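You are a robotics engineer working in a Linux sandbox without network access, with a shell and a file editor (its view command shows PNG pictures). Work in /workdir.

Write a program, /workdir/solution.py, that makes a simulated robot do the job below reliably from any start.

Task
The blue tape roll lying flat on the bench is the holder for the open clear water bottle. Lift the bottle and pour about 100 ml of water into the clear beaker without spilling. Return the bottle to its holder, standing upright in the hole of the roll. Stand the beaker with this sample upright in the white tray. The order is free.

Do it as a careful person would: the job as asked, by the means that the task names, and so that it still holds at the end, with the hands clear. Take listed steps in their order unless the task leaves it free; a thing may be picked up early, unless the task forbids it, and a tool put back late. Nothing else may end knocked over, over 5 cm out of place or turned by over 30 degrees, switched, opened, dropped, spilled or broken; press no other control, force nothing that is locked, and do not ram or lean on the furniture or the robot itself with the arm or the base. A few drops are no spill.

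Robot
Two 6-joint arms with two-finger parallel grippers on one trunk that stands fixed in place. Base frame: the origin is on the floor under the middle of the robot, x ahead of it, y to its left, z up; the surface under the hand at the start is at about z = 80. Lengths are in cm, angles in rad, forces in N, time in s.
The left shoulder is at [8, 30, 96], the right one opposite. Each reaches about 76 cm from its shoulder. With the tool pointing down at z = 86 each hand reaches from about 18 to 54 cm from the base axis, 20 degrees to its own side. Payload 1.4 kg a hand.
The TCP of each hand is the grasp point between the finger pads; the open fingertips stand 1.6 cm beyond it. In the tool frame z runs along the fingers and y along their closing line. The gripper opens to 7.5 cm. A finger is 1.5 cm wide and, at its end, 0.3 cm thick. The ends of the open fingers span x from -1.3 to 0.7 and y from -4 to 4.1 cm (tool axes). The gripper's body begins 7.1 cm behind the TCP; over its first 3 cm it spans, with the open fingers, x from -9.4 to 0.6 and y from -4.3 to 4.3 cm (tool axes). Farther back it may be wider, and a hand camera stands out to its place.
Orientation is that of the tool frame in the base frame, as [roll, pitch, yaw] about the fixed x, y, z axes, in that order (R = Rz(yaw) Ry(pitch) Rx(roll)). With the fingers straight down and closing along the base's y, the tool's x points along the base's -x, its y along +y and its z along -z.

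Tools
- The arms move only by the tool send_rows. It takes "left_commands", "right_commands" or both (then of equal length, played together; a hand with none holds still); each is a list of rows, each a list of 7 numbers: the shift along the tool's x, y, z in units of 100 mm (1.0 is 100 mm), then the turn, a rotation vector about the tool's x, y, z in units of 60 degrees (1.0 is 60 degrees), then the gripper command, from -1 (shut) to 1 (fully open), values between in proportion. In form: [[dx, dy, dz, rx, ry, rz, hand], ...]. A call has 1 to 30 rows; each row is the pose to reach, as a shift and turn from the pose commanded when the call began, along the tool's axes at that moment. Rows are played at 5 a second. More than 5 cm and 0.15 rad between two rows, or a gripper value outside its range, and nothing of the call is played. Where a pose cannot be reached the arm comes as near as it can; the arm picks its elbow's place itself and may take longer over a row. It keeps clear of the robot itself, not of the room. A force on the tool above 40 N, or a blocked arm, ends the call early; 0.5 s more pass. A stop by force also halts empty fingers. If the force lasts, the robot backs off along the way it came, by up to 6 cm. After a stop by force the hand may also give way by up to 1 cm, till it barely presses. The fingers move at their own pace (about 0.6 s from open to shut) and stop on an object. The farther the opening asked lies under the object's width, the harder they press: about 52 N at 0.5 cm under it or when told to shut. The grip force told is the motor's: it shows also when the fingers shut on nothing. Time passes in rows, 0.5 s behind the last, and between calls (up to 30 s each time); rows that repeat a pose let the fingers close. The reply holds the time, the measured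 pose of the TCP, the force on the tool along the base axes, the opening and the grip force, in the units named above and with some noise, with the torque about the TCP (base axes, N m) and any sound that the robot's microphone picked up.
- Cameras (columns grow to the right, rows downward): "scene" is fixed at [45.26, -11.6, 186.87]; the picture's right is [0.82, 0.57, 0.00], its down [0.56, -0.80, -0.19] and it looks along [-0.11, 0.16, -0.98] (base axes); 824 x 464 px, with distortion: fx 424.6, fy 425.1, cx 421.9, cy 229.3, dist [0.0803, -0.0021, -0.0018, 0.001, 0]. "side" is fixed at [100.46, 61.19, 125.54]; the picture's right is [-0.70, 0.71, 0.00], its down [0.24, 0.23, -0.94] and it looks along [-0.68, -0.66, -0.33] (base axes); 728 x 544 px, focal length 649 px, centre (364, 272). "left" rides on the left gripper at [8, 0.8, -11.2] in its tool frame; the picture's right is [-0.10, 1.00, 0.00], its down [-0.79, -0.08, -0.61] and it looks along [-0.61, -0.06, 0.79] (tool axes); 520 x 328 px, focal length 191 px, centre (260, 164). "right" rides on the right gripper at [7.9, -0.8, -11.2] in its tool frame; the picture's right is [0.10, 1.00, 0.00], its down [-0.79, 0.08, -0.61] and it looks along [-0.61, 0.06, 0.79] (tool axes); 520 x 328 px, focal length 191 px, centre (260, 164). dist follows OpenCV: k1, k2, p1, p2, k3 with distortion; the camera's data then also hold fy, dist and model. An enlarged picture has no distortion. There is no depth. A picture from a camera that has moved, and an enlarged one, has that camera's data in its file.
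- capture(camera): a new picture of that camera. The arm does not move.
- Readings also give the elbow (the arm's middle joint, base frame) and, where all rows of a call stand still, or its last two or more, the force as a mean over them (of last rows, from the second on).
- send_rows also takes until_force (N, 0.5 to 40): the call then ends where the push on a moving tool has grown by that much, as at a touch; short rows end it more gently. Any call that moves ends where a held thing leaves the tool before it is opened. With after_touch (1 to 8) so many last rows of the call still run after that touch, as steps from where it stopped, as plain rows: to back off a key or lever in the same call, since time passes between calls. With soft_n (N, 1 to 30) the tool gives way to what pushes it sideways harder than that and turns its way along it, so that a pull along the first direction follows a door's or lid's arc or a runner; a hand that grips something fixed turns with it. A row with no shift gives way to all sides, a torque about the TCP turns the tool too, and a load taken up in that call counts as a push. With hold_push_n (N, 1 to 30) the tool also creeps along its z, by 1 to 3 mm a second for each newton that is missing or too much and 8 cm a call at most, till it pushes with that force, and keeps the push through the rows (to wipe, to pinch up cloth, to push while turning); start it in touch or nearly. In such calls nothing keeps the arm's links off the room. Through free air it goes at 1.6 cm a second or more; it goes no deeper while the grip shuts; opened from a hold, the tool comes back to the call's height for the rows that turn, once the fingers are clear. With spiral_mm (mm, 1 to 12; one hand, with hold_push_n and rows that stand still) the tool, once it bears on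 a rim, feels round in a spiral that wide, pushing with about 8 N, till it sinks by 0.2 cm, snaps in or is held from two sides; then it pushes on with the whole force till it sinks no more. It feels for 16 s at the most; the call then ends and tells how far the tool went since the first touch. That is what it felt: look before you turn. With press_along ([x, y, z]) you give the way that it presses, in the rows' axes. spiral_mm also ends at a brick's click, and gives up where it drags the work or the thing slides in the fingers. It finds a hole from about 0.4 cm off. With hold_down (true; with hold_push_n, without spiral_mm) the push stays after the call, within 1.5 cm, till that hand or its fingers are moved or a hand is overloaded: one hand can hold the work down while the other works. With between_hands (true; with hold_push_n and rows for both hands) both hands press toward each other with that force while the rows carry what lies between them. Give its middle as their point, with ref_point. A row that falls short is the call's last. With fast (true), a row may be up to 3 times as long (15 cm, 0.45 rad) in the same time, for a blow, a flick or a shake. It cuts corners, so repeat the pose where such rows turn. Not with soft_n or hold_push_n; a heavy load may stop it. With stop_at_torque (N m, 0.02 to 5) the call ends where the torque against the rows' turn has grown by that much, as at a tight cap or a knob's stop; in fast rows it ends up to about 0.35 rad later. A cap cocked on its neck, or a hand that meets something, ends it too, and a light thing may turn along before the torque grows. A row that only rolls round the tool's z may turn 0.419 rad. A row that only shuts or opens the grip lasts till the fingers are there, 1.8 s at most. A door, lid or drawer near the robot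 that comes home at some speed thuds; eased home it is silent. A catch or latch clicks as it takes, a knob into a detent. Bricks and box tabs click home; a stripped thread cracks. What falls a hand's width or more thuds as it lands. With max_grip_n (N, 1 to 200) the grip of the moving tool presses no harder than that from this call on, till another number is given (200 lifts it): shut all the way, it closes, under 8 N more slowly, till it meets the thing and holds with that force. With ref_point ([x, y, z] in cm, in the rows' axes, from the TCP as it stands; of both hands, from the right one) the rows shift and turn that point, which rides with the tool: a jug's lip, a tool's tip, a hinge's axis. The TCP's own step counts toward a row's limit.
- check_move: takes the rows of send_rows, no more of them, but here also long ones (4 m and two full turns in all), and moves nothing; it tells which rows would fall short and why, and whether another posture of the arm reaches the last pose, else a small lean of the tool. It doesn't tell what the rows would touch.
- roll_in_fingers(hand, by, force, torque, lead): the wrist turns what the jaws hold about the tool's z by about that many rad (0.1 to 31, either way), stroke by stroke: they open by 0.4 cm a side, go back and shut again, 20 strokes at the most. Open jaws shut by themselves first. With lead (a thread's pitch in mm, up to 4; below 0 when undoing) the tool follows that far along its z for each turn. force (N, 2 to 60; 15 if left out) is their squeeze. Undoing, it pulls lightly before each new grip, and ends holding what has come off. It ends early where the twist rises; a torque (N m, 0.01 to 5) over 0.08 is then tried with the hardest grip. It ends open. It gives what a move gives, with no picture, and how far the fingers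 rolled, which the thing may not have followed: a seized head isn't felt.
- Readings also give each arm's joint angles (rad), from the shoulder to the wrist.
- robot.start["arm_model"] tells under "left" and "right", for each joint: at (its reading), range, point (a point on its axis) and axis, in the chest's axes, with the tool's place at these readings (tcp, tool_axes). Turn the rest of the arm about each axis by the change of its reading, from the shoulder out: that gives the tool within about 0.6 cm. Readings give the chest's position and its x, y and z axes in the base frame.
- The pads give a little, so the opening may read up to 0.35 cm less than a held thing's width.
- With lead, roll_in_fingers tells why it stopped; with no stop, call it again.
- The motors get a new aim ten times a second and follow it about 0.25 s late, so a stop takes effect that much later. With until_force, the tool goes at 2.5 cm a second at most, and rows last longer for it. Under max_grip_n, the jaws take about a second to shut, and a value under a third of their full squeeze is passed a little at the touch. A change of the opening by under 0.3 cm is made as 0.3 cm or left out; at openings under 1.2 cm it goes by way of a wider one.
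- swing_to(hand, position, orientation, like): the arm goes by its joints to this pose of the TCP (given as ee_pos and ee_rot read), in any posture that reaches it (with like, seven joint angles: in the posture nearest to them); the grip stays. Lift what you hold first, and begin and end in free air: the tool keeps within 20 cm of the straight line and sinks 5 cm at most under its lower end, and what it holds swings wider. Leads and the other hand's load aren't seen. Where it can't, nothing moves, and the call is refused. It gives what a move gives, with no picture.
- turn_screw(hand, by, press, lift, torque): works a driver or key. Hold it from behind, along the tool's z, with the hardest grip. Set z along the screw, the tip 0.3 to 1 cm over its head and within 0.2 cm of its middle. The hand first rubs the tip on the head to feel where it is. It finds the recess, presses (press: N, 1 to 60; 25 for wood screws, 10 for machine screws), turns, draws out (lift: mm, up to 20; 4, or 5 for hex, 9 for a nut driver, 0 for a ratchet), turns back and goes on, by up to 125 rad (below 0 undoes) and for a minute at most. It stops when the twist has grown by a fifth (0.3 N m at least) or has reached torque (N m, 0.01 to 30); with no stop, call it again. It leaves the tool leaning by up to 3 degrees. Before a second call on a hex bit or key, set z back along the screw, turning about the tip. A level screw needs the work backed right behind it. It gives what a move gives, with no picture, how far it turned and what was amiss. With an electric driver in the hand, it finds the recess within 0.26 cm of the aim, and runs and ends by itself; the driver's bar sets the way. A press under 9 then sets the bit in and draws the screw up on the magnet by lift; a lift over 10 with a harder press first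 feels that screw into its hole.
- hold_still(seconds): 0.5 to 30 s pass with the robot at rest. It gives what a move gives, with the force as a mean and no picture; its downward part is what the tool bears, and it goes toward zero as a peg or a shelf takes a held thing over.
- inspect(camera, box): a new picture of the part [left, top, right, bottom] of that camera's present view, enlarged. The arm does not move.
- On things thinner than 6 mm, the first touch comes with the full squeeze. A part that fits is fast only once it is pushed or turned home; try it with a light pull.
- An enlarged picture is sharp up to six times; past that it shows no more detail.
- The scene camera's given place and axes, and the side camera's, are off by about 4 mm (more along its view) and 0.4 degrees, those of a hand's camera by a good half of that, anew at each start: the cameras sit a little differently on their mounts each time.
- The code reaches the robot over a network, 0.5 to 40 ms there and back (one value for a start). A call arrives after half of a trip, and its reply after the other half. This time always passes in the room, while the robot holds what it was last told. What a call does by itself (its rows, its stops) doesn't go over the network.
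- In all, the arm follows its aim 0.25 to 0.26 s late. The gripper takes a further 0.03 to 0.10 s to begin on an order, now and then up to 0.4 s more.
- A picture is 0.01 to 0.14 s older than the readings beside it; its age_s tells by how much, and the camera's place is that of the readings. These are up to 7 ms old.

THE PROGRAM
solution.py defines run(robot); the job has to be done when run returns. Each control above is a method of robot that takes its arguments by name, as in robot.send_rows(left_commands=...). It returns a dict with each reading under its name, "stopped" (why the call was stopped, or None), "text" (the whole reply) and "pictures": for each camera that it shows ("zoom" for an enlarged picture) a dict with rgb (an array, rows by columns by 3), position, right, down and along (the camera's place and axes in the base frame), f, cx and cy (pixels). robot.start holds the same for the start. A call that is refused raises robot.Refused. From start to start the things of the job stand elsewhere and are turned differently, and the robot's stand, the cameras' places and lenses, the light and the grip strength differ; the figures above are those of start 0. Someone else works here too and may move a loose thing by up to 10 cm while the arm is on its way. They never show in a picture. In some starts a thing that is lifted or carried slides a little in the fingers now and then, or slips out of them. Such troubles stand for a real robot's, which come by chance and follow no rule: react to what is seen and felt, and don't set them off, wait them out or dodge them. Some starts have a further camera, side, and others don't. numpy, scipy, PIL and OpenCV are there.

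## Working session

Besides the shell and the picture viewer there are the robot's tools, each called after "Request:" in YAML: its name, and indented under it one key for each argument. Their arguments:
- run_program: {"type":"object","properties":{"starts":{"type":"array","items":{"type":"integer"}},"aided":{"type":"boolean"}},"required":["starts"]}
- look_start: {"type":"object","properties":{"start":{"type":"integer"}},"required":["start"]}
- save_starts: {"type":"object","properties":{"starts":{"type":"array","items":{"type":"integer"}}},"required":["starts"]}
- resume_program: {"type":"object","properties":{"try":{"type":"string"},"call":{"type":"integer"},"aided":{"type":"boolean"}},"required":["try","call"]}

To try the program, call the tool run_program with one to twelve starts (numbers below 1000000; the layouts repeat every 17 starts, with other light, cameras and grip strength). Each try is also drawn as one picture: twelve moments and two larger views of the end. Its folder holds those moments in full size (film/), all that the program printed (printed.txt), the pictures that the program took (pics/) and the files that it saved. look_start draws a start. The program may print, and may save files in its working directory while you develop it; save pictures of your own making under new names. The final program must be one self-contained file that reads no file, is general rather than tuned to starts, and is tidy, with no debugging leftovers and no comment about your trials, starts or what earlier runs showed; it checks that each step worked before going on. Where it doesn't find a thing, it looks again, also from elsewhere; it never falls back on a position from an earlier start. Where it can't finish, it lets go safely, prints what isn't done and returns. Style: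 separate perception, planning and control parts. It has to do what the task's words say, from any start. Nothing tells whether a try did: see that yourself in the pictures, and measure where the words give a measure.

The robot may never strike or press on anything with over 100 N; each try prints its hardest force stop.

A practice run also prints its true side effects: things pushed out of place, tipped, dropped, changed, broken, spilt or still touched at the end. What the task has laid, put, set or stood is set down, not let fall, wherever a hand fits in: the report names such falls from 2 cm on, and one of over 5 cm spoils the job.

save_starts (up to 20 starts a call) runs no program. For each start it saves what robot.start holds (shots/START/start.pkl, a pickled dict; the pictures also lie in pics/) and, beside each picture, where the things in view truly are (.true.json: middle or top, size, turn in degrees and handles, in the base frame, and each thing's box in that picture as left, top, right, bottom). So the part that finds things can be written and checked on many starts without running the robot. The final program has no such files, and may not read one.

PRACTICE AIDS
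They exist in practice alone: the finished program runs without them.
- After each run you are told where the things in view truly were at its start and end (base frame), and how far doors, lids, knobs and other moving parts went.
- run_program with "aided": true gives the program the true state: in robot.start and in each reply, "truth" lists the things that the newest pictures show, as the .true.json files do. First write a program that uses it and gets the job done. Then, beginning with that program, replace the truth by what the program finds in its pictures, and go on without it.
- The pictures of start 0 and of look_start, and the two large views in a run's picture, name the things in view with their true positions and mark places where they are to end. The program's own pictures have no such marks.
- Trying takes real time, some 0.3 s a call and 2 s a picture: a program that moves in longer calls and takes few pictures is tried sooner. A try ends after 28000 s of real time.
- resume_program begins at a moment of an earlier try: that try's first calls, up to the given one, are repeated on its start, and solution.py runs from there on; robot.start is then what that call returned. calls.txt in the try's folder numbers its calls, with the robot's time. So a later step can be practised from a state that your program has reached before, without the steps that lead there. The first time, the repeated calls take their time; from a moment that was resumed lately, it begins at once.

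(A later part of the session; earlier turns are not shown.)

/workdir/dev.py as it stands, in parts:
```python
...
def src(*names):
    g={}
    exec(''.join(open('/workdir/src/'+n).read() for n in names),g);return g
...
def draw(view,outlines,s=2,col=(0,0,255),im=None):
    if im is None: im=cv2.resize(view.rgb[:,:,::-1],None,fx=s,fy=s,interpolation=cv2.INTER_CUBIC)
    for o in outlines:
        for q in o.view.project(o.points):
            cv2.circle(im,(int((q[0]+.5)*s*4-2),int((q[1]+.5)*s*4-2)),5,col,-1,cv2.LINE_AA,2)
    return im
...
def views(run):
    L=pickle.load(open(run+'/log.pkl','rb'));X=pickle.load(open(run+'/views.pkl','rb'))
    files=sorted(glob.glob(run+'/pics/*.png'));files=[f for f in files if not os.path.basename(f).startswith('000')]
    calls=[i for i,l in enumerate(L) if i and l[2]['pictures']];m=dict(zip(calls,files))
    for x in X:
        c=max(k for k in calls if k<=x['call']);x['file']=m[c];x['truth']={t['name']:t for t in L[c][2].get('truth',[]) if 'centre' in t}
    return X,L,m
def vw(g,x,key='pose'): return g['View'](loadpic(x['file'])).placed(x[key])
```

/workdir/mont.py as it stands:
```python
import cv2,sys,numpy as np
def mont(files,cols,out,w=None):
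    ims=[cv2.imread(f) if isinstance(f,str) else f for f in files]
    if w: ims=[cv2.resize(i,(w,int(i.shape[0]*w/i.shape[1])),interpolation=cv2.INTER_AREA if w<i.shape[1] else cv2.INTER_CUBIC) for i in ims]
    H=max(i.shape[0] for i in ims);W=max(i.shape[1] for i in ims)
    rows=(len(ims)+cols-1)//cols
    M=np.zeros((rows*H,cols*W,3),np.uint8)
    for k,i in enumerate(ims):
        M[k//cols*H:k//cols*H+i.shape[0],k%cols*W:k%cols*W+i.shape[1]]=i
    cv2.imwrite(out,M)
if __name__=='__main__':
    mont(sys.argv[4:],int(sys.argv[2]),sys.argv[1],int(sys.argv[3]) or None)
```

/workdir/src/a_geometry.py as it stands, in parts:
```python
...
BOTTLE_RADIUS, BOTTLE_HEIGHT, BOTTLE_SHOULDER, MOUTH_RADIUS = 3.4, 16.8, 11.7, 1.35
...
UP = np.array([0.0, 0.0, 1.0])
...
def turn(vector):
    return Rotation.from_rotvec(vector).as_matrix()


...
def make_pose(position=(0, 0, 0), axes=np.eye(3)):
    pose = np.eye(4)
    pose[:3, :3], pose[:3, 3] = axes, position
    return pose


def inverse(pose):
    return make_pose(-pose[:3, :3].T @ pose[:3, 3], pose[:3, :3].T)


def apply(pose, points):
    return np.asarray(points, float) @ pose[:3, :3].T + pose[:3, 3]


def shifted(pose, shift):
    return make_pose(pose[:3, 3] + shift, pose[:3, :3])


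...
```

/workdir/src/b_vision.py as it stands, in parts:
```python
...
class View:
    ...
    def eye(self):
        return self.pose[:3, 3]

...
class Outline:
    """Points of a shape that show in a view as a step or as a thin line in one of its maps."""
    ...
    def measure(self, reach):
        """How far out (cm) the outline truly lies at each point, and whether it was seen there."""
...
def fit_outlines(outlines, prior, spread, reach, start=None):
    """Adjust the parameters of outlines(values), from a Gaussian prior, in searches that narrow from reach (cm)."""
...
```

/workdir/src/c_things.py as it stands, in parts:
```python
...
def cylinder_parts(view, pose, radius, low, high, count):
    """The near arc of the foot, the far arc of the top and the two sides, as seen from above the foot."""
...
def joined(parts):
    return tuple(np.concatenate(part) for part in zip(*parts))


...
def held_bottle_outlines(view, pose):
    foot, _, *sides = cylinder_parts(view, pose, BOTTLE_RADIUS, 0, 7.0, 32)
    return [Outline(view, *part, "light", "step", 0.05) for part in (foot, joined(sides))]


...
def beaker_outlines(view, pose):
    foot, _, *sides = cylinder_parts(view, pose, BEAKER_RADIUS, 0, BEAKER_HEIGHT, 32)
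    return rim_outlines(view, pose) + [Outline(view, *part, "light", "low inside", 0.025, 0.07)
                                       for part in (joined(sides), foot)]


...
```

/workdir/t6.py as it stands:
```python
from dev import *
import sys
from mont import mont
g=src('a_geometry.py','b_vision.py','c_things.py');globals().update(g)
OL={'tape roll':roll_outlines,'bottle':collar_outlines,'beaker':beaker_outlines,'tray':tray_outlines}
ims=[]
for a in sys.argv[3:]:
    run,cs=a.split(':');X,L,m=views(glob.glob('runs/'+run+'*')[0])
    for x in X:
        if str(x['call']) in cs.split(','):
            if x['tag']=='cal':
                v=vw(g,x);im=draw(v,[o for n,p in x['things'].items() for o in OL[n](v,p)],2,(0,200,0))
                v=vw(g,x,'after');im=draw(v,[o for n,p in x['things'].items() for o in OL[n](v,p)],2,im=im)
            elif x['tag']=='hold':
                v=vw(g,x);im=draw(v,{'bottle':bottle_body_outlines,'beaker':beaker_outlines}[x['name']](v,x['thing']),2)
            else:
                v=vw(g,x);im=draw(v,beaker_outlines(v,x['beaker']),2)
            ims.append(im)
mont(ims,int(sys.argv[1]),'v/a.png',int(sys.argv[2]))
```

```bash
cd /workdir && cat runs/012_start1/trace.txt; echo; cat runs/012_start2/trace.txt | tail -50
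```

```text
[4] scene tape roll [ 58.54 -18.88] 0.95 vs[+0.04 +0.12]
[5] scene bottle [ 58.11 -18.85] 1.0 vs[+0.11 +0.15 +0.00] tilt 0.0/0
[6] scene beaker [45.08  0.44] 0.95 vs[+0.18 +0.34 +0.05] tilt 0.0/0
[7] scene tray [52.63 29.03] 1.0 vs[+0.23 +0.13]
[7] WORK ['the sample is not poured', 'the beaker is not in the tray'] t 10.4
[9] scene beaker [45.07  0.44] 0.84 vs[+0.17 +0.34 +0.05] tilt 0.0/0
[10] cal left beaker True [0.91 0.86 0.78] reach 7.75 [-0.05  0.37  0.12  3.48  1.68 -0.69] [ 0.41  0.62 -0.17] d [0.76 0.04 0.56]
[12] scene beaker [44.74  0.29] 0.03 vs[-0.36 +5.19 +0.05] tilt 0.0/0
[14] scene beaker [45.24 -4.6 ] 0.95 vs[+0.14 +0.30 +0.05] tilt 0.0/0
[14] TROUBLE the beaker has been moved
[19] scene tape roll [ 58.54 -18.88] 0.95 vs[+0.04 +0.12]
[20] scene bottle [ 58.11 -18.85] 1.0 vs[+0.11 +0.15 +0.00] tilt 0.0/0
[21] scene beaker [45.24 -4.59] 0.95 vs[+0.14 +0.31 +0.05] tilt 0.0/0
[22] scene tray [52.63 29.03] 1.0 vs[+0.23 +0.13]
[22] WORK ['the sample is not poured', 'the beaker is not in the tray'] t 27.0
[24] scene beaker [45.24 -4.59] 0.91 vs[+0.14 +0.31 +0.05] tilt 0.0/0
[25] cal left beaker True [0.88 0.86 0.72] reach 1.16 [-0.03  0.39  0.13  3.63  1.66 -0.55] [ 0.49  0.64 -0.33] d [-0.04 -0.07  0.03]
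[27] scene beaker [45.24 -4.59] 0.95 vs[+0.14 +0.31 +0.05] tilt 0.0/0
[28] cal left beaker True [0.53 0.84 0.84] reach 2.25 [-0.03  0.35  0.33  3.24  1.12 -2.34] [ 0.42  0.78 -0.75] d [0.11 0.45 0.03]
[29] cal left beaker True [0.5  0.88 0.88] reach 0.84 [-0.03  0.33  0.41  3.06  1.08 -2.46] [ 0.4   0.79 -0.76] d [-0.01  0.03 -0.04]
[31] scene bottle [ 58.11 -18.85] 1.0 vs[+0.11 +0.15 +0.00] tilt 0.0/0
[32] cal right tape roll True [0.65 0.73 0.75 0.83] reach 7.96 [ 0.02 -0.4  -0.32 -0.82  0.16  0.35] [-0.1   0.07  0.89] d [-0.2   0.13  0.53]
[34] scene bottle [ 58.11 -18.85] 1.0 vs[+0.11 +0.15 +0.00] tilt 0.0/0
[35] cal right tape roll True [0.62 0.79 0.   0.75] reach 2.06 [ 0.04 -0.3   0.12 -1.36  0.06  0.36] [-0.54  0.17  1.14] d [-0.48  0.07  0.13]
[39] scene bottle [ 58.11 -18.85] 1.0 vs[+0.11 +0.15 +0.00] tilt 0.0/0
[40] cal right tape roll True [0.62 0.81 0.   0.12] reach 0.91 [-0.07 -0.31  0.13 -1.28 -0.07  0.23] [-0.5  -0.11  1.15] d [ 0.04 -0.3   0.01]
[44] scene bottle [ 58.11 -18.85] 1.0 vs[+0.11 +0.15 +0.00] tilt 0.0/0
[45] cal right tape roll True [0.6  0.79 0.   0.17] reach 0.81 [ 0.02 -0.31  0.14 -1.22  0.13  0.45] [-0.54  0.11  1.14] d [-0.06  0.28 -0.01]
[48] grip right -1 6.51 33.2
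[51] hold bottle [0.94 0.81] [-0.34  0.06 -0.24] [-0.1  -2.09  0.22] W 2.6 open 6.51 vs[-0.04 +0.21 +0.48] tilt 2.2/0
[55] scene beaker [45.23 -4.61] 0.69 vs[+0.13 +0.29 +0.05] tilt 0.0/0
[56] pour t 67.6 [ 0.26  0.08 -0.44] [0.   0.72] 0.0 W 2.46 vs[-0.12 +0.12 +0.42] tilt 55.9/57
[58] scene beaker [45.24 -4.62] 0.58 vs[+0.14 +0.28 +0.05] tilt 0.0/0
[59] pour t 69.5 [ 0.29  0.07 -0.46] [0.   0.74] 0.0 W 2.46 vs[-0.12 +0.15 +0.40] tilt 62.0/63
[61] scene beaker [45.24 -4.62] 0.56 vs[+0.14 +0.28 +0.05] tilt 0.0/0
[62] pour t 73.3 [ 0.32  0.12 -0.54] [0.   0.75] 0.0 W 2.46 vs[-0.10 -0.08 +0.45] tilt 68.1/69
[64] scene beaker [45.24 -4.62] 0.55 vs[+0.14 +0.28 +0.05] tilt 0.0/0
[65] pour t 76.6 [ 0.33  0.09 -0.58] [0.  0.7] 0.0 W 2.46 vs[-0.03 -0.02 +0.42] tilt 70.1/71
[67] scene beaker [45.23 -4.61] 0.56 vs[+0.13 +0.29 +0.05] tilt 0.0/0
[68] pour t 79.8 [ 0.32  0.12 -0.63] [0.   0.68] 0.0 W 2.46 vs[-0.04 -0.02 +0.43] tilt 72.3/74
[70] scene beaker [45.23 -4.61] 0.55 vs[+0.13 +0.29 +0.05] tilt 0.0/0
[71] pour t 83.1 [ 0.29  0.09 -0.62] [0.   0.71] 0.0 W 2.46 vs[-0.08 -0.02 +0.44] tilt 74.5/76
[73] scene beaker [45.23 -4.62] 0.5 vs[+0.13 +0.28 +0.05] tilt 0.0/0
[74] pour t 86.4 [ 0.26  0.14 -0.63] [0.  0.7] 0.0 W 2.46 vs[-0.03 +0.01 +0.45] tilt 76.9/78
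[76] scene beaker [45.24 -4.61] 0.47 vs[+0.14 +0.29 +0.05] tilt 0.0/0
[77] pour t 89.7 [ 0.25  0.14 -0.62] [0.  0.7] 0.0 W 2.46 vs[-0.09 +0.02 +0.50] tilt 79.3/81
[79] scene beaker [45.24 -4.61] 0.45 vs[+0.14 +0.29 +0.05] tilt 0.0/0
[80] pour t 92.9 [ 0.21  0.17 -0.62] [0.   0.68] 0.0 W 2.46 vs[-0.05 -0.04 +0.41] tilt 81.3/83
[82] scene beaker [45.26 -4.61] 0.41 vs[+0.16 +0.29 +0.05] tilt 0.0/0
[84] scene beaker [ 57.91 -19.28] 0.73 vs[+12.81 -14.38 +0.05] tilt 0.0/0
[84] TROUBLE the beaker has been moved
[91] scene tape roll [ 58.54 -18.88] 0.99 vs[+0.04 +0.12]
[92] scene beaker [45.23 -4.6 ] 0.95 vs[+0.13 +0.30 +0.05] tilt 0.0/0
[93] scene tray [52.63 29.03] 1.0 vs[+0.23 +0.13]
[93] WORK ['the sample is not poured', 'the bottle is not in its roll', 'the beaker is not in the tray'] t 121.6
[96] scene beaker [45.22 -4.58] 0.73 vs[+0.12 +0.32 +0.05] tilt 0.0/0
[97] cal left beaker True [0.86 0.86 0.84] reach 2.45 [-0.11  0.26  0.49  3.55  0.91 -2.55] [ 0.53  0.95 -0.19] d [0.22 0.13 0.2 ]
[99] scene beaker [45.24 -4.6 ] 0.95 vs[+0.14 +0.30 +0.05] tilt 0.0/0
[100] cal left beaker True [0.64 0.75 0.75] reach 2.26 [-0.11  0.28  0.4   3.64  0.85 -1.88] [ 0.82  0.61 -0.92] d [ 0.22 -0.4  -0.16]
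[101] cal left beaker True [0.67 0.77 0.81] reach 0.83 [-0.11  0.31  0.37  3.67  0.86 -1.9 ] [ 0.9   0.56 -0.94] d [ 0.07 -0.05 -0.02]
[104] scene beaker [45.23 -4.61] 0.7 vs[+0.13 +0.29 +0.05] tilt 0.0/0
[105] pour t 144.9 [ 0.49  0.14 -0.72] [8.51 0.89] 8.51 W 2.37 vs[-0.11 +0.12 +0.37] tilt 55.7/57
[107] scene beaker [45.23 -4.62] 0.61 vs[+0.13 +0.28 +0.05] tilt 0.0/0
[108] pour t 146.8 [ 0.58  0.08 -0.74] [9.35 0.93] 9.35 W 2.37 vs[-0.15 +0.14 +0.42] tilt 62.2/63
[110] scene beaker [45.24 -4.62] 0.59 vs[+0.14 +0.28 +0.05] tilt 0.0/0
[111] pour t 150.6 [ 0.58  0.01 -0.76] [10.18  0.94] 10.18 W 2.36 vs[-0.14 +0.13 +0.41] tilt 68.3/70
[113] scene beaker [45.23 -4.61] 0.56 vs[+0.13 +0.29 +0.05] tilt 0.0/0
[114] pour t 153.8 [ 0.6   0.02 -0.8 ] [10.18  0.95] 10.18 W 2.36 vs[-0.13 +0.13 +0.41] tilt 70.4/72
[116] scene beaker [45.23 -4.61] 0.58 vs[+0.13 +0.29 +0.05] tilt 0.0/0
[117] pour t 157.1 [ 0.64  0.   -0.81] [8.51 0.94] 8.51 W 2.37 vs[-0.11 +0.16 +0.39] tilt 72.8/74
[119] scene beaker [45.23 -4.62] 0.56 vs[+0.13 +0.28 +0.05] tilt 0.0/0
[120] pour t 160.3 [ 0.66  0.02 -0.82] [8.51 0.94] 8.51 W 2.37 vs[-0.12 +0.07 +0.41] tilt 74.8/76
[122] scene beaker [45.23 -4.61] 0.53 vs[+0.13 +0.29 +0.05] tilt 0.0/0
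[123] pour t 163.6 [ 0.61  0.03 -0.84] [8.51 0.92] 8.51 W 2.37 vs[-0.07 +0.08 +0.48] tilt 77.0/78
[125] scene beaker [45.23 -4.61] 0.52 vs[+0.13 +0.29 +0.05] tilt 0.0/0
[126] pour t 166.8 [ 0.61  0.04 -0.86] [9.35 0.88] 9.35 W 2.37 vs[-0.04 +0.07 +0.50] tilt 79.2/81
[128] scene beaker [45.24 -4.62] 0.52 vs[+0.14 +0.28 +0.05] tilt 0.0/0
[129] pour t 170.1 [ 0.52  0.16 -0.88] [8.51 0.88] 8.51 W 2.37 vs[-0.04 +0.06 +0.43] tilt 81.3/83
[131] scene beaker [45.23 -4.61] 0.5 vs[+0.13 +0.29 +0.05] tilt 0.0/0
[132] pour t 173.4 [ 0.48  0.24 -0.9 ] [9.35 0.87] 9.35 W 2.37 vs[-0.06 -0.08 +0.51] tilt 83.1/85
[134] scene beaker [45.24 -4.61] 0.52 vs[+0.14 +0.29 +0.05] tilt 0.0/0
[135] pour t 176.7 [ 0.44  0.3  -0.87] [28.55  0.53] 28.55 W 2.18 vs[-0.04 -0.06 +0.42] tilt 85.4/87
[137] scene beaker [45.24 -4.6 ] 0.42 vs[+0.14 +0.30 +0.05] tilt 0.0/0
[139] scene beaker [45.25 -4.62] 0.42 vs[+0.15 +0.28 +0.05] tilt 0.0/0
[140] scene beaker [ 57.91 -19.28] 0.66 vs[+12.81 -14.38 +0.05] tilt 0.0/0
[140] TROUBLE the beaker has been moved
[146] scene tape roll [ 58.54 -18.88] 0.99 vs[+0.04 +0.12]
[147] scene beaker [45.23 -4.6 ] 0.95 vs[+0.13 +0.30 +0.05] tilt 0.0/0
[148] scene tray [52.63 29.03] 1.0 vs[+0.23 +0.13]
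[152] release right [58.63 -6.46 80.46] open 6.51 t 217.7
[153] grip right 1 7.5 0.1

[41] cal right tape roll True [0.6  0.79 0.   0.35] reach 0.79 [-0.04 -0.15 -0.08 -1.83  0.03  3.45] [-0.2   0.24  1.24] d [-0.03  0.05 -0.  ]
[44] grip right -1 6.59 34.5
[47] hold bottle [0.84 0.74] [-0.25 -0.05  0.01] [ 0.07 -1.76 -0.16] W 3.05 open 6.59 vs[+0.31 +0.14 +0.42] tilt 1.5/1
[50] scene beaker [40.51 -6.68] 0.66 vs[+0.51 +0.12 +0.05] tilt 0.0/0
[51] pour t 60.8 [-0.16 -0.81 -0.74] [0.   0.68] 0.0 W 2.98 vs[+0.42 +0.31 +0.41] tilt 55.9/57
[53] scene beaker [40.53 -6.68] 0.53 vs[+0.53 +0.12 +0.05] tilt 0.0/0
[54] pour t 62.5 [-0.11 -0.77 -0.7 ] [0.   0.69] 0.0 W 2.98 vs[+0.38 +0.36 +0.45] tilt 62.0/63
[56] scene beaker [40.55 -6.68] 0.42 vs[+0.55 +0.12 +0.05] tilt 0.0/0
[58] scene beaker [ 62.6  -10.98] 0.27 vs[+22.60 -4.18 +0.05] tilt 0.0/0
[59] scene beaker [ 31.99 -17.16] 0.41 vs[-8.01 -10.36 +0.05] tilt 0.0/0
[60] scene beaker [ 48.42 -24.46] 0.66 vs[+8.42 -17.66 +0.05] tilt 0.0/0
[60] TROUBLE the beaker has been moved
[66] scene tape roll [ 48.71 -23.94] 1.0 vs[+0.41 +0.16]
[67] scene beaker [40.52 -6.67] 0.95 vs[+0.52 +0.13 +0.05] tilt 0.0/0
[68] scene tray [44.14 24.53] 1.0 vs[+0.44 -0.17]
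[68] WORK ['the sample is not poured', 'the bottle is not in its roll', 'the beaker is not in the tray'] t 88.7
[70] scene beaker [40.52 -6.66] 0.95 vs[+0.52 +0.14 +0.05] tilt 0.0/0
[71] cal left beaker True [0.94 0.7  0.81] reach 2.46 [ 0.28  0.04 -0.22 -3.51  0.54 -1.45] [ 0.1  -1.04  0.47] d [ 0.1  -0.07 -0.2 ]
[74] scene beaker [40.52 -6.66] 0.95 vs[+0.52 +0.14 +0.05] tilt 0.0/0
[75] cal left beaker True [0.61 0.8  0.84] reach 2.25 [ 0.31  0.08 -0.29 -3.5  -0.05 -1.34] [-0.23 -1.1   1.15] d [-0.22 -0.05  0.14]
[76] cal left beaker True [0.59 0.84 0.81] reach 0.84 [ 0.32  0.08 -0.31 -3.5  -0.05 -1.37] [-0.22 -1.11  1.17] d [ 0.01 -0.01  0.01]
[79] scene beaker [40.51 -6.68] 0.67 vs[+0.51 +0.12 +0.05] tilt 0.0/0
[80] pour t 110.8 [-0.13 -0.8  -0.71] [0.   0.71] 0.0 W 2.98 vs[+0.34 +0.38 +0.34] tilt 55.7/56
[82] scene beaker [40.51 -6.69] 0.52 vs[+0.51 +0.11 +0.05] tilt 0.0/0
[83] pour t 112.6 [-0.09 -0.75 -0.68] [0.   0.69] 0.0 W 2.98 vs[+0.37 +0.39 +0.43] tilt 61.8/63
[85] scene beaker [40.55 -6.68] 0.5 vs[+0.55 +0.12 +0.05] tilt 0.0/0
[86] pour t 116.4 [-0.04 -0.76 -0.74] [0.  0.7] 0.0 W 2.98 vs[+0.43 +0.23 +0.35] tilt 68.2/69
[88] scene beaker [40.54 -6.68] 0.5 vs[+0.54 +0.12 +0.05] tilt 0.0/0
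[89] pour t 119.5 [-0.08 -0.71 -0.72] [0.   0.68] 0.0 W 2.98 vs[+0.41 +0.16 +0.37] tilt 70.3/71
[91] scene beaker [40.56 -6.67] 0.45 vs[+0.56 +0.13 +0.05] tilt 0.0/0
[92] pour t 122.7 [-0.14 -0.67 -0.76] [0.   0.66] 0.0 W 2.98 vs[+0.47 +0.23 +0.40] tilt 72.4/73
[94] scene beaker [40.54 -6.67] 0.39 vs[+0.54 +0.13 +0.05] tilt 0.0/0
[96] scene beaker [40.53 -6.67] 0.42 vs[+0.53 +0.13 +0.05] tilt 0.0/0
[97] scene beaker [ 32.74 -16.97] 0.39 vs[-7.26 -10.17 +0.05] tilt 0.0/0
[98] scene beaker [ 62.6  -10.98] 0.27 vs[+22.60 -4.18 +0.05] tilt 0.0/0
[99] pour t 125.9 [-0.11 -0.67 -0.75] [0.   0.69] 0.0 W 2.98 vs[+0.47 +0.16 +0.43] tilt 74.7/76
[101] scene beaker [40.05 -6.65] 0.23 vs[+0.05 +0.15 +0.05] tilt 0.0/0
[103] scene beaker [ 62.6  -10.98] 0.27 vs[+22.60 -4.18 +0.05] tilt 0.0/0
[104] scene beaker [ 32.08 -17.15] 0.33 vs[-7.92 -10.35 +0.05] tilt 0.0/0
[105] scene beaker [ 36.71 -10.5 ] 0.28 vs[-3.29 -3.70 +0.05] tilt 0.0/0
[106] pour t 129.4 [-0.13 -0.67 -0.75] [0.   0.66] 0.0 W 2.98 vs[+0.48 +0.19 +0.39] tilt 76.7/78
[108] scene beaker [40.06 -6.57] 0.23 vs[+0.06 +0.23 +0.05] tilt 0.0/0
[110] scene beaker [ 62.63 -10.99] 0.28 vs[+22.63 -4.19 +0.05] tilt 0.0/0
[111] scene beaker [ 32.56 -17.01] 0.3 vs[-7.44 -10.21 +0.05] tilt 0.0/0
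[112] scene beaker [ 48.43 -24.46] 0.69 vs[+8.43 -17.66 +0.05] tilt 0.0/0
[112] TROUBLE the beaker has been moved
[118] scene tape roll [ 48.71 -23.94] 1.0 vs[+0.41 +0.16]
[119] scene beaker [40.52 -6.67] 0.95 vs[+0.52 +0.13 +0.05] tilt 0.0/0
[120] scene tray [44.14 24.52] 1.0 vs[+0.44 -0.18]
[125] TROUBLE the bottle met something on its way down
```

View /workdir/runs/012_start1/film.png

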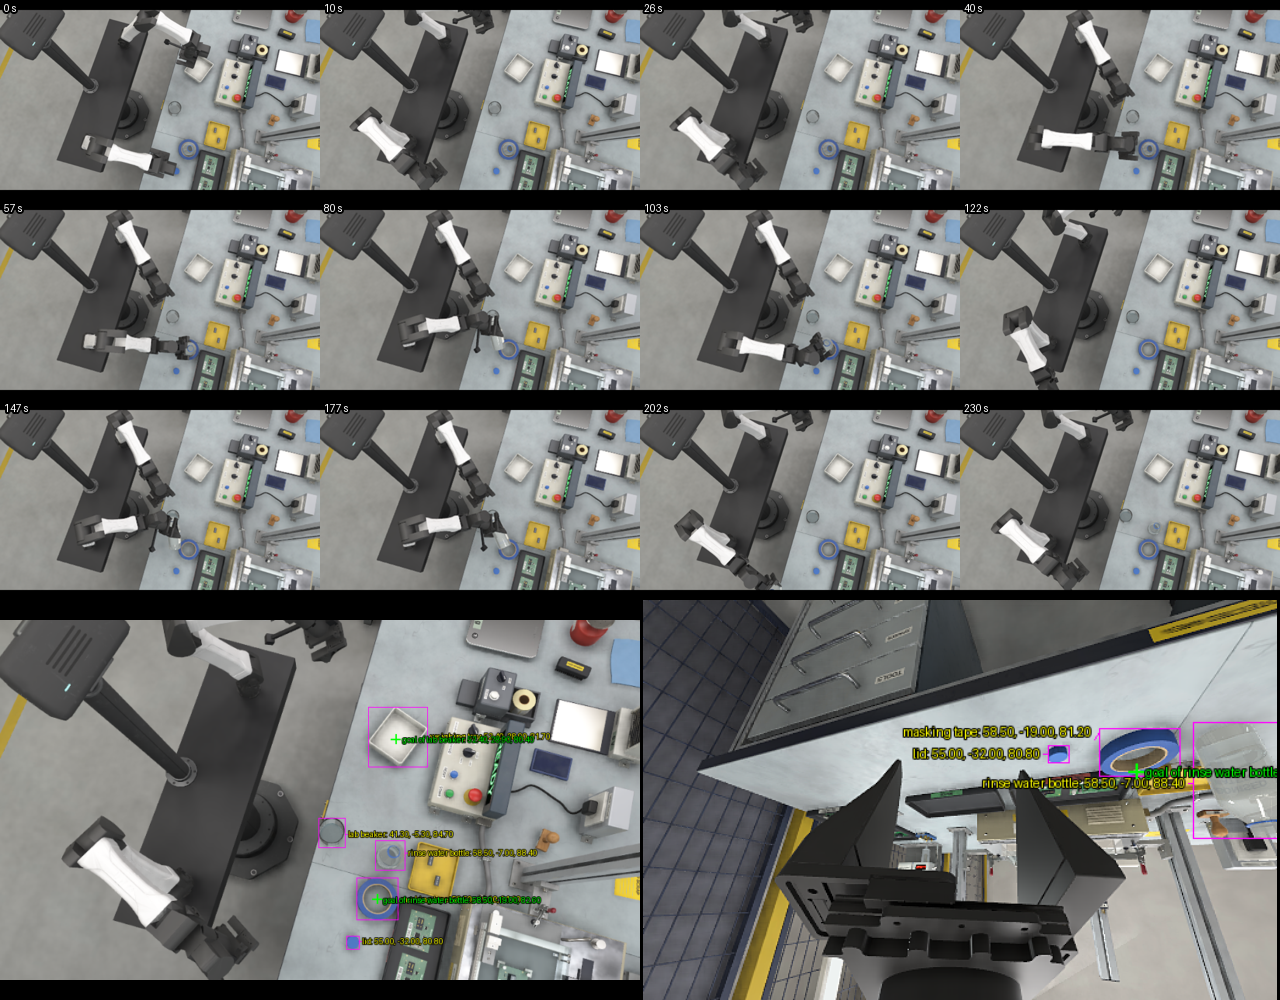

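```bash
cd /workdir && sed -i "s/'bottle':collar_outlines/'bottle':standing_bottle_outlines/; s/bottle_body_outlines/held_bottle_outlines/" t6.py && python3 t6.py 3 1560 012_start1:32,35,40,45,51,135 && python3 - <<'EOF'
from dev import *
X,L,m=views('runs/012_start1')
for i,l in enumerate(L):
    t=[x for x in l[2].get('truth',[]) if x['name']=='lab beaker' and 'centre' in x]
    if i>146: print(i,l[0],l[2].get('time'),l[2].get('right_ee_pos'),[x['centre'] for x in t])
print(cv2.imread(m[4]).shape,cv2.imread(m[135]).shape)
EOF
```

```text
147 inspect None None [[45.1, -4.9, 84.7]]
148 inspect None None [[45.1, -4.9, 84.7]]
149 send_rows 209.4 [53.29, -16.57, 97.74] [[45.1, -4.9, 84.7]]
150 send_rows 214.3 [58.9, -6.88, 89.09] [[45.1, -4.9, 84.7]]
151 send_rows 215.9 [58.82, -6.89, 87.15] [[45.1, -4.9, 84.7]]
152 send_rows 217.7 [59.09, -6.73, 86.5] [[45.1, -4.9, 84.7]]
153 send_rows 219.6 [58.88, -6.83, 86.17] [[45.1, -4.9, 84.7]]
154 send_rows 226.2 [35.54, -28.85, 99.44] [[41.3, -5.3, 84.7]]
155 send_rows 229.7 [26.34, -39.53, 99.77] [[41.3, -5.3, 84.7]]
156 send_rows 230.5 [26.34, -39.53, 99.76] [[41.3, -5.3, 84.7]]
(460, 824, 3) (328, 520, 3)
```

View /workdir/v/a.png

```text
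read_image /workdir/v/a.png failed: ret.returncode=1, ret.stderr=b'convert: the picture is 4680x1968 pixels; each side may be at most 4096\n'
```

```bash
cd /workdir && python3 t6.py 3 560 012_start1:32,35,40,45,51,135
```

```text
(no output)
```

View /workdir/v/a.png

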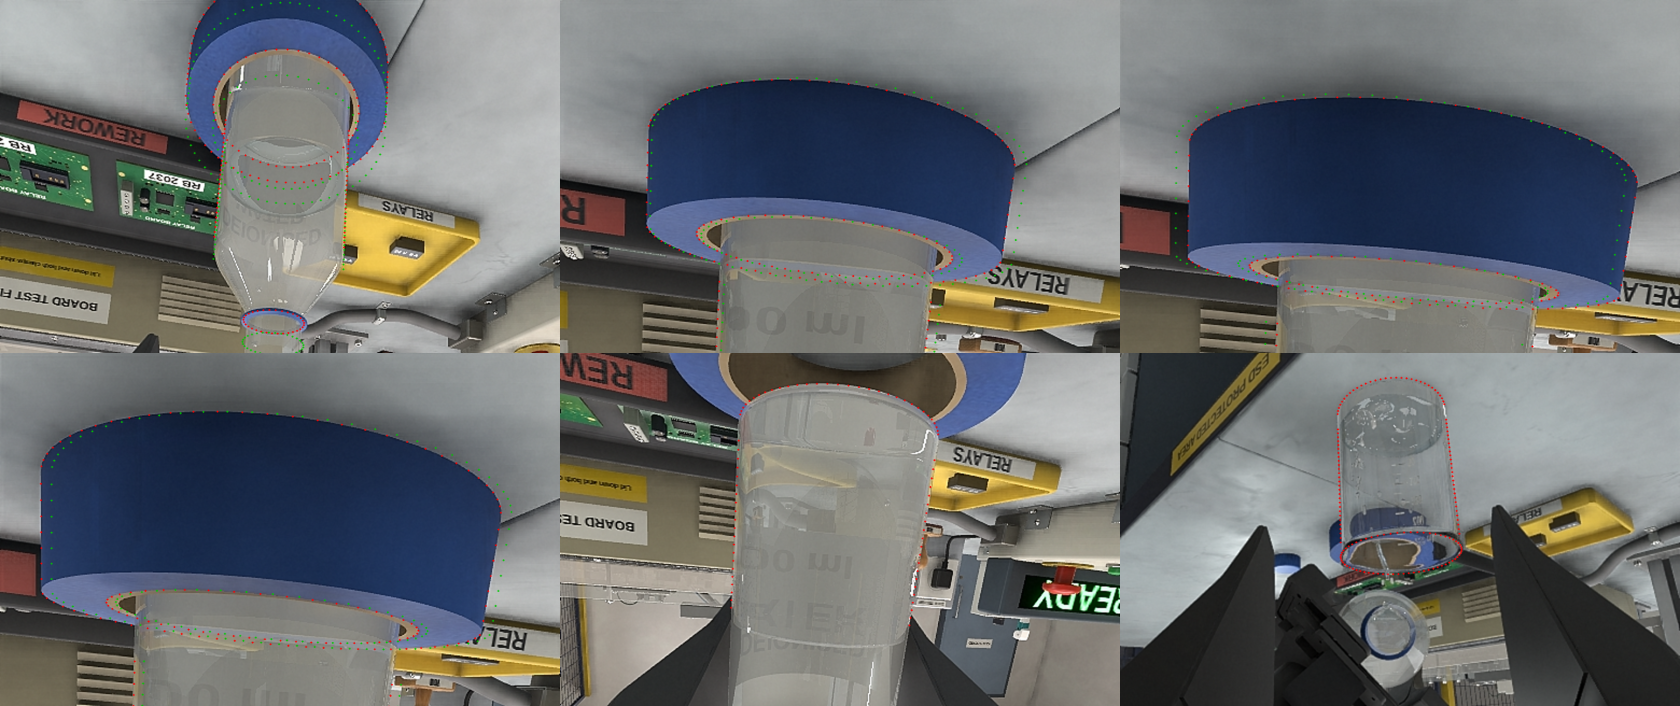

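```bash
cd /workdir && cat > t9.py <<'EOF'
from dev import *
g=src('a_geometry.py','b_vision.py','c_things.py');globals().update(g)
import sys
for run in sys.argv[1:]:
    X,L,m=views(run)
    for x in X:
        if x['tag']=='hold' and x['name']=='bottle':
            v=vw(g,x);P=x['before'];print(run,x['call'],'eye in bottle',apply(inverse(P),v.eye),x['truth'].get('rinse water bottle',{}).get('centre'),apply(P,8.4*UP))
            foot,_,a,b=cylinder_parts(v,P,BOTTLE_RADIUS,0,9,24)
            for nm,p in (('foot',foot),('a',a),('b',b)):
                o,s=Outline(v,*p,'light','step',0.05).measure(0.6);print(nm,np.where(s,o,np.nan))
            break
EOF
python3 t9.py runs/012_start1 runs/012_start2
```

```text
runs/012_start1 51 eye in bottle [-13.33  -0.76   4.81] [58.1, -19.0, 92.1] [ 58.19 -18.83  92.18]
foot [ 0.02 -0.05 -0.37 -0.39 -0.4  -0.41 -0.41 -0.42 -0.41  0.13  0.01 -0.04 -0.03  0.02 -0.44 -0.45 -0.45 -0.47 -0.48 -0.49 -0.48  0.31 -0.25 -0.1 ]
a [-0.07 -0.07 -0.07 -0.08 -0.08 -0.08 -0.07 -0.07 -0.09 -0.08 -0.08 -0.09 -0.23 -0.09 -0.09 -0.07  0.23 -0.39 -0.17 -0.15  0.1  -0.08 -0.09 -0.03 -0.06 -0.07 -0.07]
b [-0.36  0.08  0.11  0.59 -0.11  0.09 -0.04  0.09  0.08  0.37  0.07  0.08  0.07 -0.12  0.04  0.04  0.05  0.16  0.2   0.11  0.08  0.07  0.08  0.09  0.09  0.08  0.08]
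runs/012_start2 47 eye in bottle [-13.31  -0.88   4.76] [48.0, -24.1, 92.2] [ 48.21 -23.93  92.4 ]
foot [-0.33 -0.32  0.53 -0.37 -0.37 -0.36 -0.36 -0.34 -0.33 -0.32 -0.31 -0.3  -0.3  -0.3  -0.3  -0.31 -0.31 -0.32 -0.32 -0.32 -0.31 -0.31  0.08 -0.26]
a [ 0.03 -0.04  0.03  0.01  0.02  0.02  0.04  0.02  0.02  0.02  0.03  0.03 -0.15  0.02  0.02  0.02  0.03 -0.09 -0.08  0.3   0.03  0.03  0.02  0.02  0.01  0.03  0.03]
b [-0.48 -0.06 -0.19 -0.09 -0.07 -0.07 -0.06 -0.07  0.03  0.47  0.14  0.44  0.34 -0.2  -0.29 -0.13 -0.14 -0.15 -0.19 -0.11  0.06 -0.08 -0.06 -0.08 -0.08 -0.09 -0.09]
```

```bash
cd /workdir && python3 - <<'EOF'
from dev import *
from mont import mont
g=src('a_geometry.py','b_vision.py','c_things.py');globals().update(g)
ims=[]
for run in ('runs/012_start1','runs/012_start2'):
    X,L,m=views(run)
    x=[x for x in X if x['tag']=='hold'][0]
    v=vw(g,x);im=draw(v,held_bottle_outlines(v,x['before']),4)
    ims.append(im[0:500,500:1600])
cv2.imwrite('v/a.png',np.vstack(ims))
EOF
```

```text
(no output)
```

View /workdir/v/a.png

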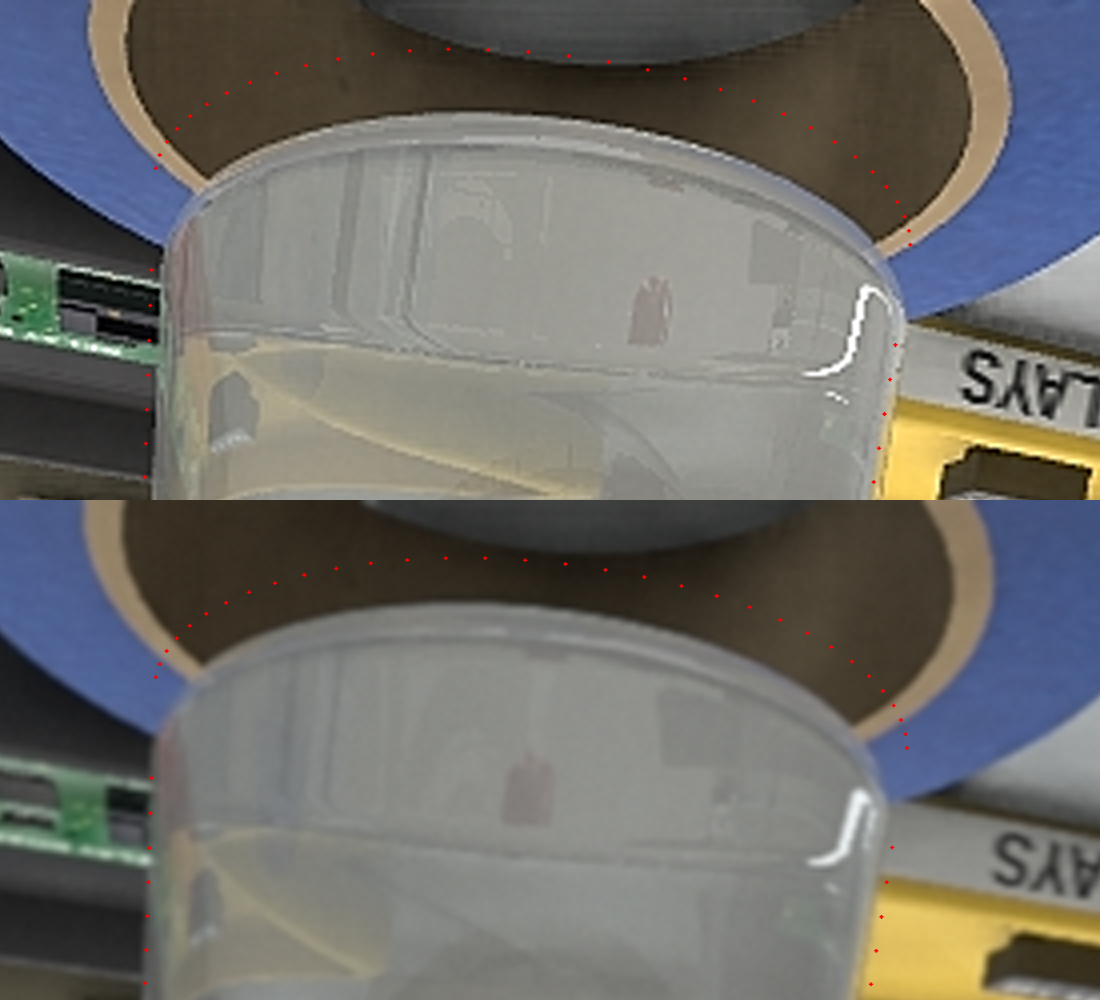

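```bash
cd /workdir && cat > t9.py <<'EOF'
from dev import *
g=src('a_geometry.py','b_vision.py','c_things.py');globals().update(g)
import sys
D=[]
for run in sys.argv[1:]:
    X,L,m=views(run)
    x=[x for x in X if x['tag']=='hold' and x['name']=='bottle']
    if x: D.append((x[0],vw(g,x[0])))
for r,h in ((3.4,0.4),(3.3,.35),(3.2,.3),(3.1,.25),(3.0,.2),(3.2,.4),(3.3,.5)):
    for x,v in D:
        H=x['hand'];held=inverse(H)@x['before']
        def ol(val):
            P=H@make_pose(val[:3],turn(val[3:]))@held
            heel=cylinder_parts(v,P,r,h,7,32)[0];heel=tuple(p[2:-2] for p in heel)
            return [Outline(v,*p,'light','step',.05) for p in (heel,joined(cylinder_parts(v,P,3.4,0.5,7,32)[2:]))]
        f=fit_outlines(ol,np.zeros(6),np.diag([0.5, 0.1, 0.3, 0.015, 0.05, 0.015])**2,0.8)
        P=H@make_pose(f.values[:3],turn(f.values[3:]))@held
        print(r,h,np.array(f.seen),f.values[:3],np.degrees(f.values[3:]),'foot',apply(inverse(x['before']),P[:3,3]))
EOF
python3 t9.py runs/012_start1 runs/012_start2
```

```text
3.4 0.4 [0.89 0.92] [ 0.02  0.06 -0.07] [-0.08 -1.27  0.17] foot [0.1  0.08 0.02]
3.4 0.4 [0.86 0.76] [ 0.11 -0.05  0.13] [ 0.03 -1.98 -0.07] foot [ 0.33 -0.06 -0.15]
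3.3 0.35 [0.96 0.89] [ 0.02  0.07 -0.05] [-0.07 -0.84  0.16] foot [0.06 0.09 0.  ]
3.3 0.35 [0.93 0.68] [ 0.11 -0.06  0.18] [-0.03 -0.99  0.05] foot [ 0.25 -0.05 -0.18]
3.2 0.3 [0.93 0.82] [0.02 0.06 0.04] [-0.09  0.18  0.2 ] foot [ 0.    0.09 -0.03]
3.2 0.3 [0.93 0.66] [ 0.11 -0.06  0.21] [-0.05 -0.14  0.11] foot [ 0.16 -0.04 -0.19]
3.1 0.25 [0.93 0.84] [0.01 0.07 0.08] [-0.07  0.91  0.17] foot [-0.05  0.09 -0.05]
3.1 0.25 [1.   0.68] [ 0.11 -0.06  0.25] [-0.05  0.61  0.1 ] foot [ 0.11 -0.04 -0.2 ]
3.0 0.2 [1.   0.84] [0.01 0.07 0.14] [-0.08  1.76  0.19] foot [-0.11  0.09 -0.06]
3.0 0.2 [1.   0.68] [ 0.11 -0.06  0.3 ] [-0.04  1.22  0.07] foot [ 0.07 -0.05 -0.22]
3.2 0.4 [0.93 0.71] [0.11 0.07 0.06] [-0.07 -0.12  0.17] foot [ 0.02  0.09 -0.12]
3.2 0.4 [0.93 0.79] [ 0.2  -0.05  0.25] [-0.03  0.    0.05] foot [ 0.15 -0.04 -0.29]
3.3 0.5 [0.96 0.84] [ 0.16  0.07 -0.01] [-0.08 -1.16  0.18] foot [ 0.08  0.1  -0.14]
3.3 0.5 [0.96 0.76] [ 0.25 -0.05  0.24] [-0.02 -0.72  0.03] foot [ 0.22 -0.05 -0.32]
```

```bash
cd /workdir && cat > t10.py <<'EOF'
from dev import *
g=src('a_geometry.py','b_vision.py','c_things.py');globals().update(g)
import sys
for run in sys.argv[1:]:
    X,L,m=views(run)
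    for x in [x for x in X if x['tag']=='water'][::3]:
        v=vw(g,x);out=[]
        for d in ((0,0),(1,0),(0,1),(1,-1),(2,-2),(-2,2),(3,3)):
            f=fit_outlines(lambda s:beaker_outlines(v,shifted(x['beaker'],s+[*d,0])),np.zeros(3),0.1**2*np.eye(3),0.3)
            out.append(np.array(f.seen))
            if d==(0,0): out.append(f.values)
        print(run,x['call'],*out)
EOF
python3 t10.py runs/012_start1 runs/012_start2 runs/010_start1
```

```text
runs/012_start1 56 [0.41 0.89 0.94] [ 0.03 -0.02  0.01] [0.41 0.2  0.06] [0.39 0.23 0.09] [0.52 0.5  0.16] [0.33 0.48 0.09] [0.17 0.41 0.  ] [0.17 0.14 0.06]
runs/012_start1 65 [0.42 0.89 0.91] [0.02 0.   0.03] [0.41 0.25 0.09] [0.41 0.29 0.12] [0.58 0.5  0.19] [0.34 0.54 0.06] [0.2  0.41 0.  ] [0.23 0.14 0.03]
runs/012_start1 74 [0.38 0.89 0.88] [ 0.02 -0.   -0.  ] [0.45 0.18 0.06] [0.41 0.27 0.12] [0.59 0.5  0.16] [0.34 0.52 0.09] [0.2  0.43 0.  ] [0.2  0.12 0.06]
runs/012_start1 105 [0.67 0.52 0.56] [-0.02  0.04  0.02] [0.3  0.18 0.19] [0.31 0.16 0.12] [0.27 0.48 0.28] [0.36 0.46 0.25] [0.28 0.23 0.  ] [0.17 0.12 0.03]
runs/012_start1 114 [0.7  0.57 0.56] [-0.02  0.02  0.05] [0.27 0.23 0.25] [0.38 0.23 0.12] [0.31 0.55 0.25] [0.28 0.46 0.22] [0.28 0.2  0.  ] [0.22 0.14 0.06]
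runs/012_start1 123 [0.67 0.54 0.66] [0.   0.04 0.03] [0.27 0.25 0.28] [0.41 0.25 0.16] [0.39 0.48 0.12] [0.28 0.43 0.25] [0.2  0.38 0.  ] [0.2  0.18 0.03]
runs/012_start1 132 [0.75 0.54 0.69] [-0.    0.06  0.04] [0.27 0.25 0.28] [0.41 0.25 0.09] [0.31 0.48 0.19] [0.22 0.39 0.22] [0.23 0.23 0.  ] [0.19 0.07 0.06]
runs/012_start2 51 [0.55 0.75 0.78] [0.02 0.01 0.01] [0.23 0.29 0.06] [0.27 0.38 0.16] [0.38 0.57 0.16] [0.28 0.59 0.09] [0.2  0.34 0.  ] [0.17 0.12 0.  ]
runs/012_start2 83 [0.58 0.75 0.78] [ 0.   -0.01  0.01] [0.3  0.23 0.09] [0.23 0.34 0.09] [0.33 0.59 0.16] [0.31 0.57 0.09] [0.23 0.14 0.  ] [0.19 0.07 0.09]
runs/012_start2 92 [0.56 0.79 0.75] [ 0.   -0.03 -0.01] [0.31 0.18 0.09] [0.28 0.3  0.09] [0.34 0.62 0.12] [0.38 0.62 0.12] [0.08 0.14 0.  ] [0.19 0.09 0.09]
runs/010_start1 42 [0.55 0.79 0.75] [ 0.01 -0.05 -0.06] [0.34 0.07 0.06] [0.34 0.14 0.19] [0.53 0.68 0.12] [0.19 0.57 0.19] [0.2  0.45 0.  ] [0.33 0.12 0.03]
runs/010_start1 48 [0.55 0.82 0.78] [ 0.03 -0.05 -0.05] [0.48 0.21 0.19] [0.36 0.21 0.22] [0.48 0.82 0.16] [0.19 0.57 0.12] [0.22 0.46 0.  ] [0.34 0.12 0.06]
runs/010_start1 54 [0.52 0.75 0.75] [ 0.03 -0.03 -0.04] [0.48 0.2  0.22] [0.36 0.18 0.19] [0.48 0.71 0.12] [0.12 0.62 0.16] [0.25 0.45 0.  ] [0.31 0.14 0.03]
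runs/010_start1 60 [0.61 0.77 0.72] [ 0.02 -0.02 -0.07] [0.48 0.25 0.28] [0.38 0.27 0.16] [0.45 0.8  0.38] [0.17 0.59 0.22] [0.09 0.45 0.  ] [0.3  0.12 0.09]
runs/010_start1 66 [0.62 0.68 0.75] [ 0.02  0.   -0.08] [0.3  0.09 0.06] [0.36 0.18 0.19] [0.5  0.71 0.16] [0.22 0.66 0.16] [0.19 0.48 0.  ] [0.33 0.07 0.03]
```

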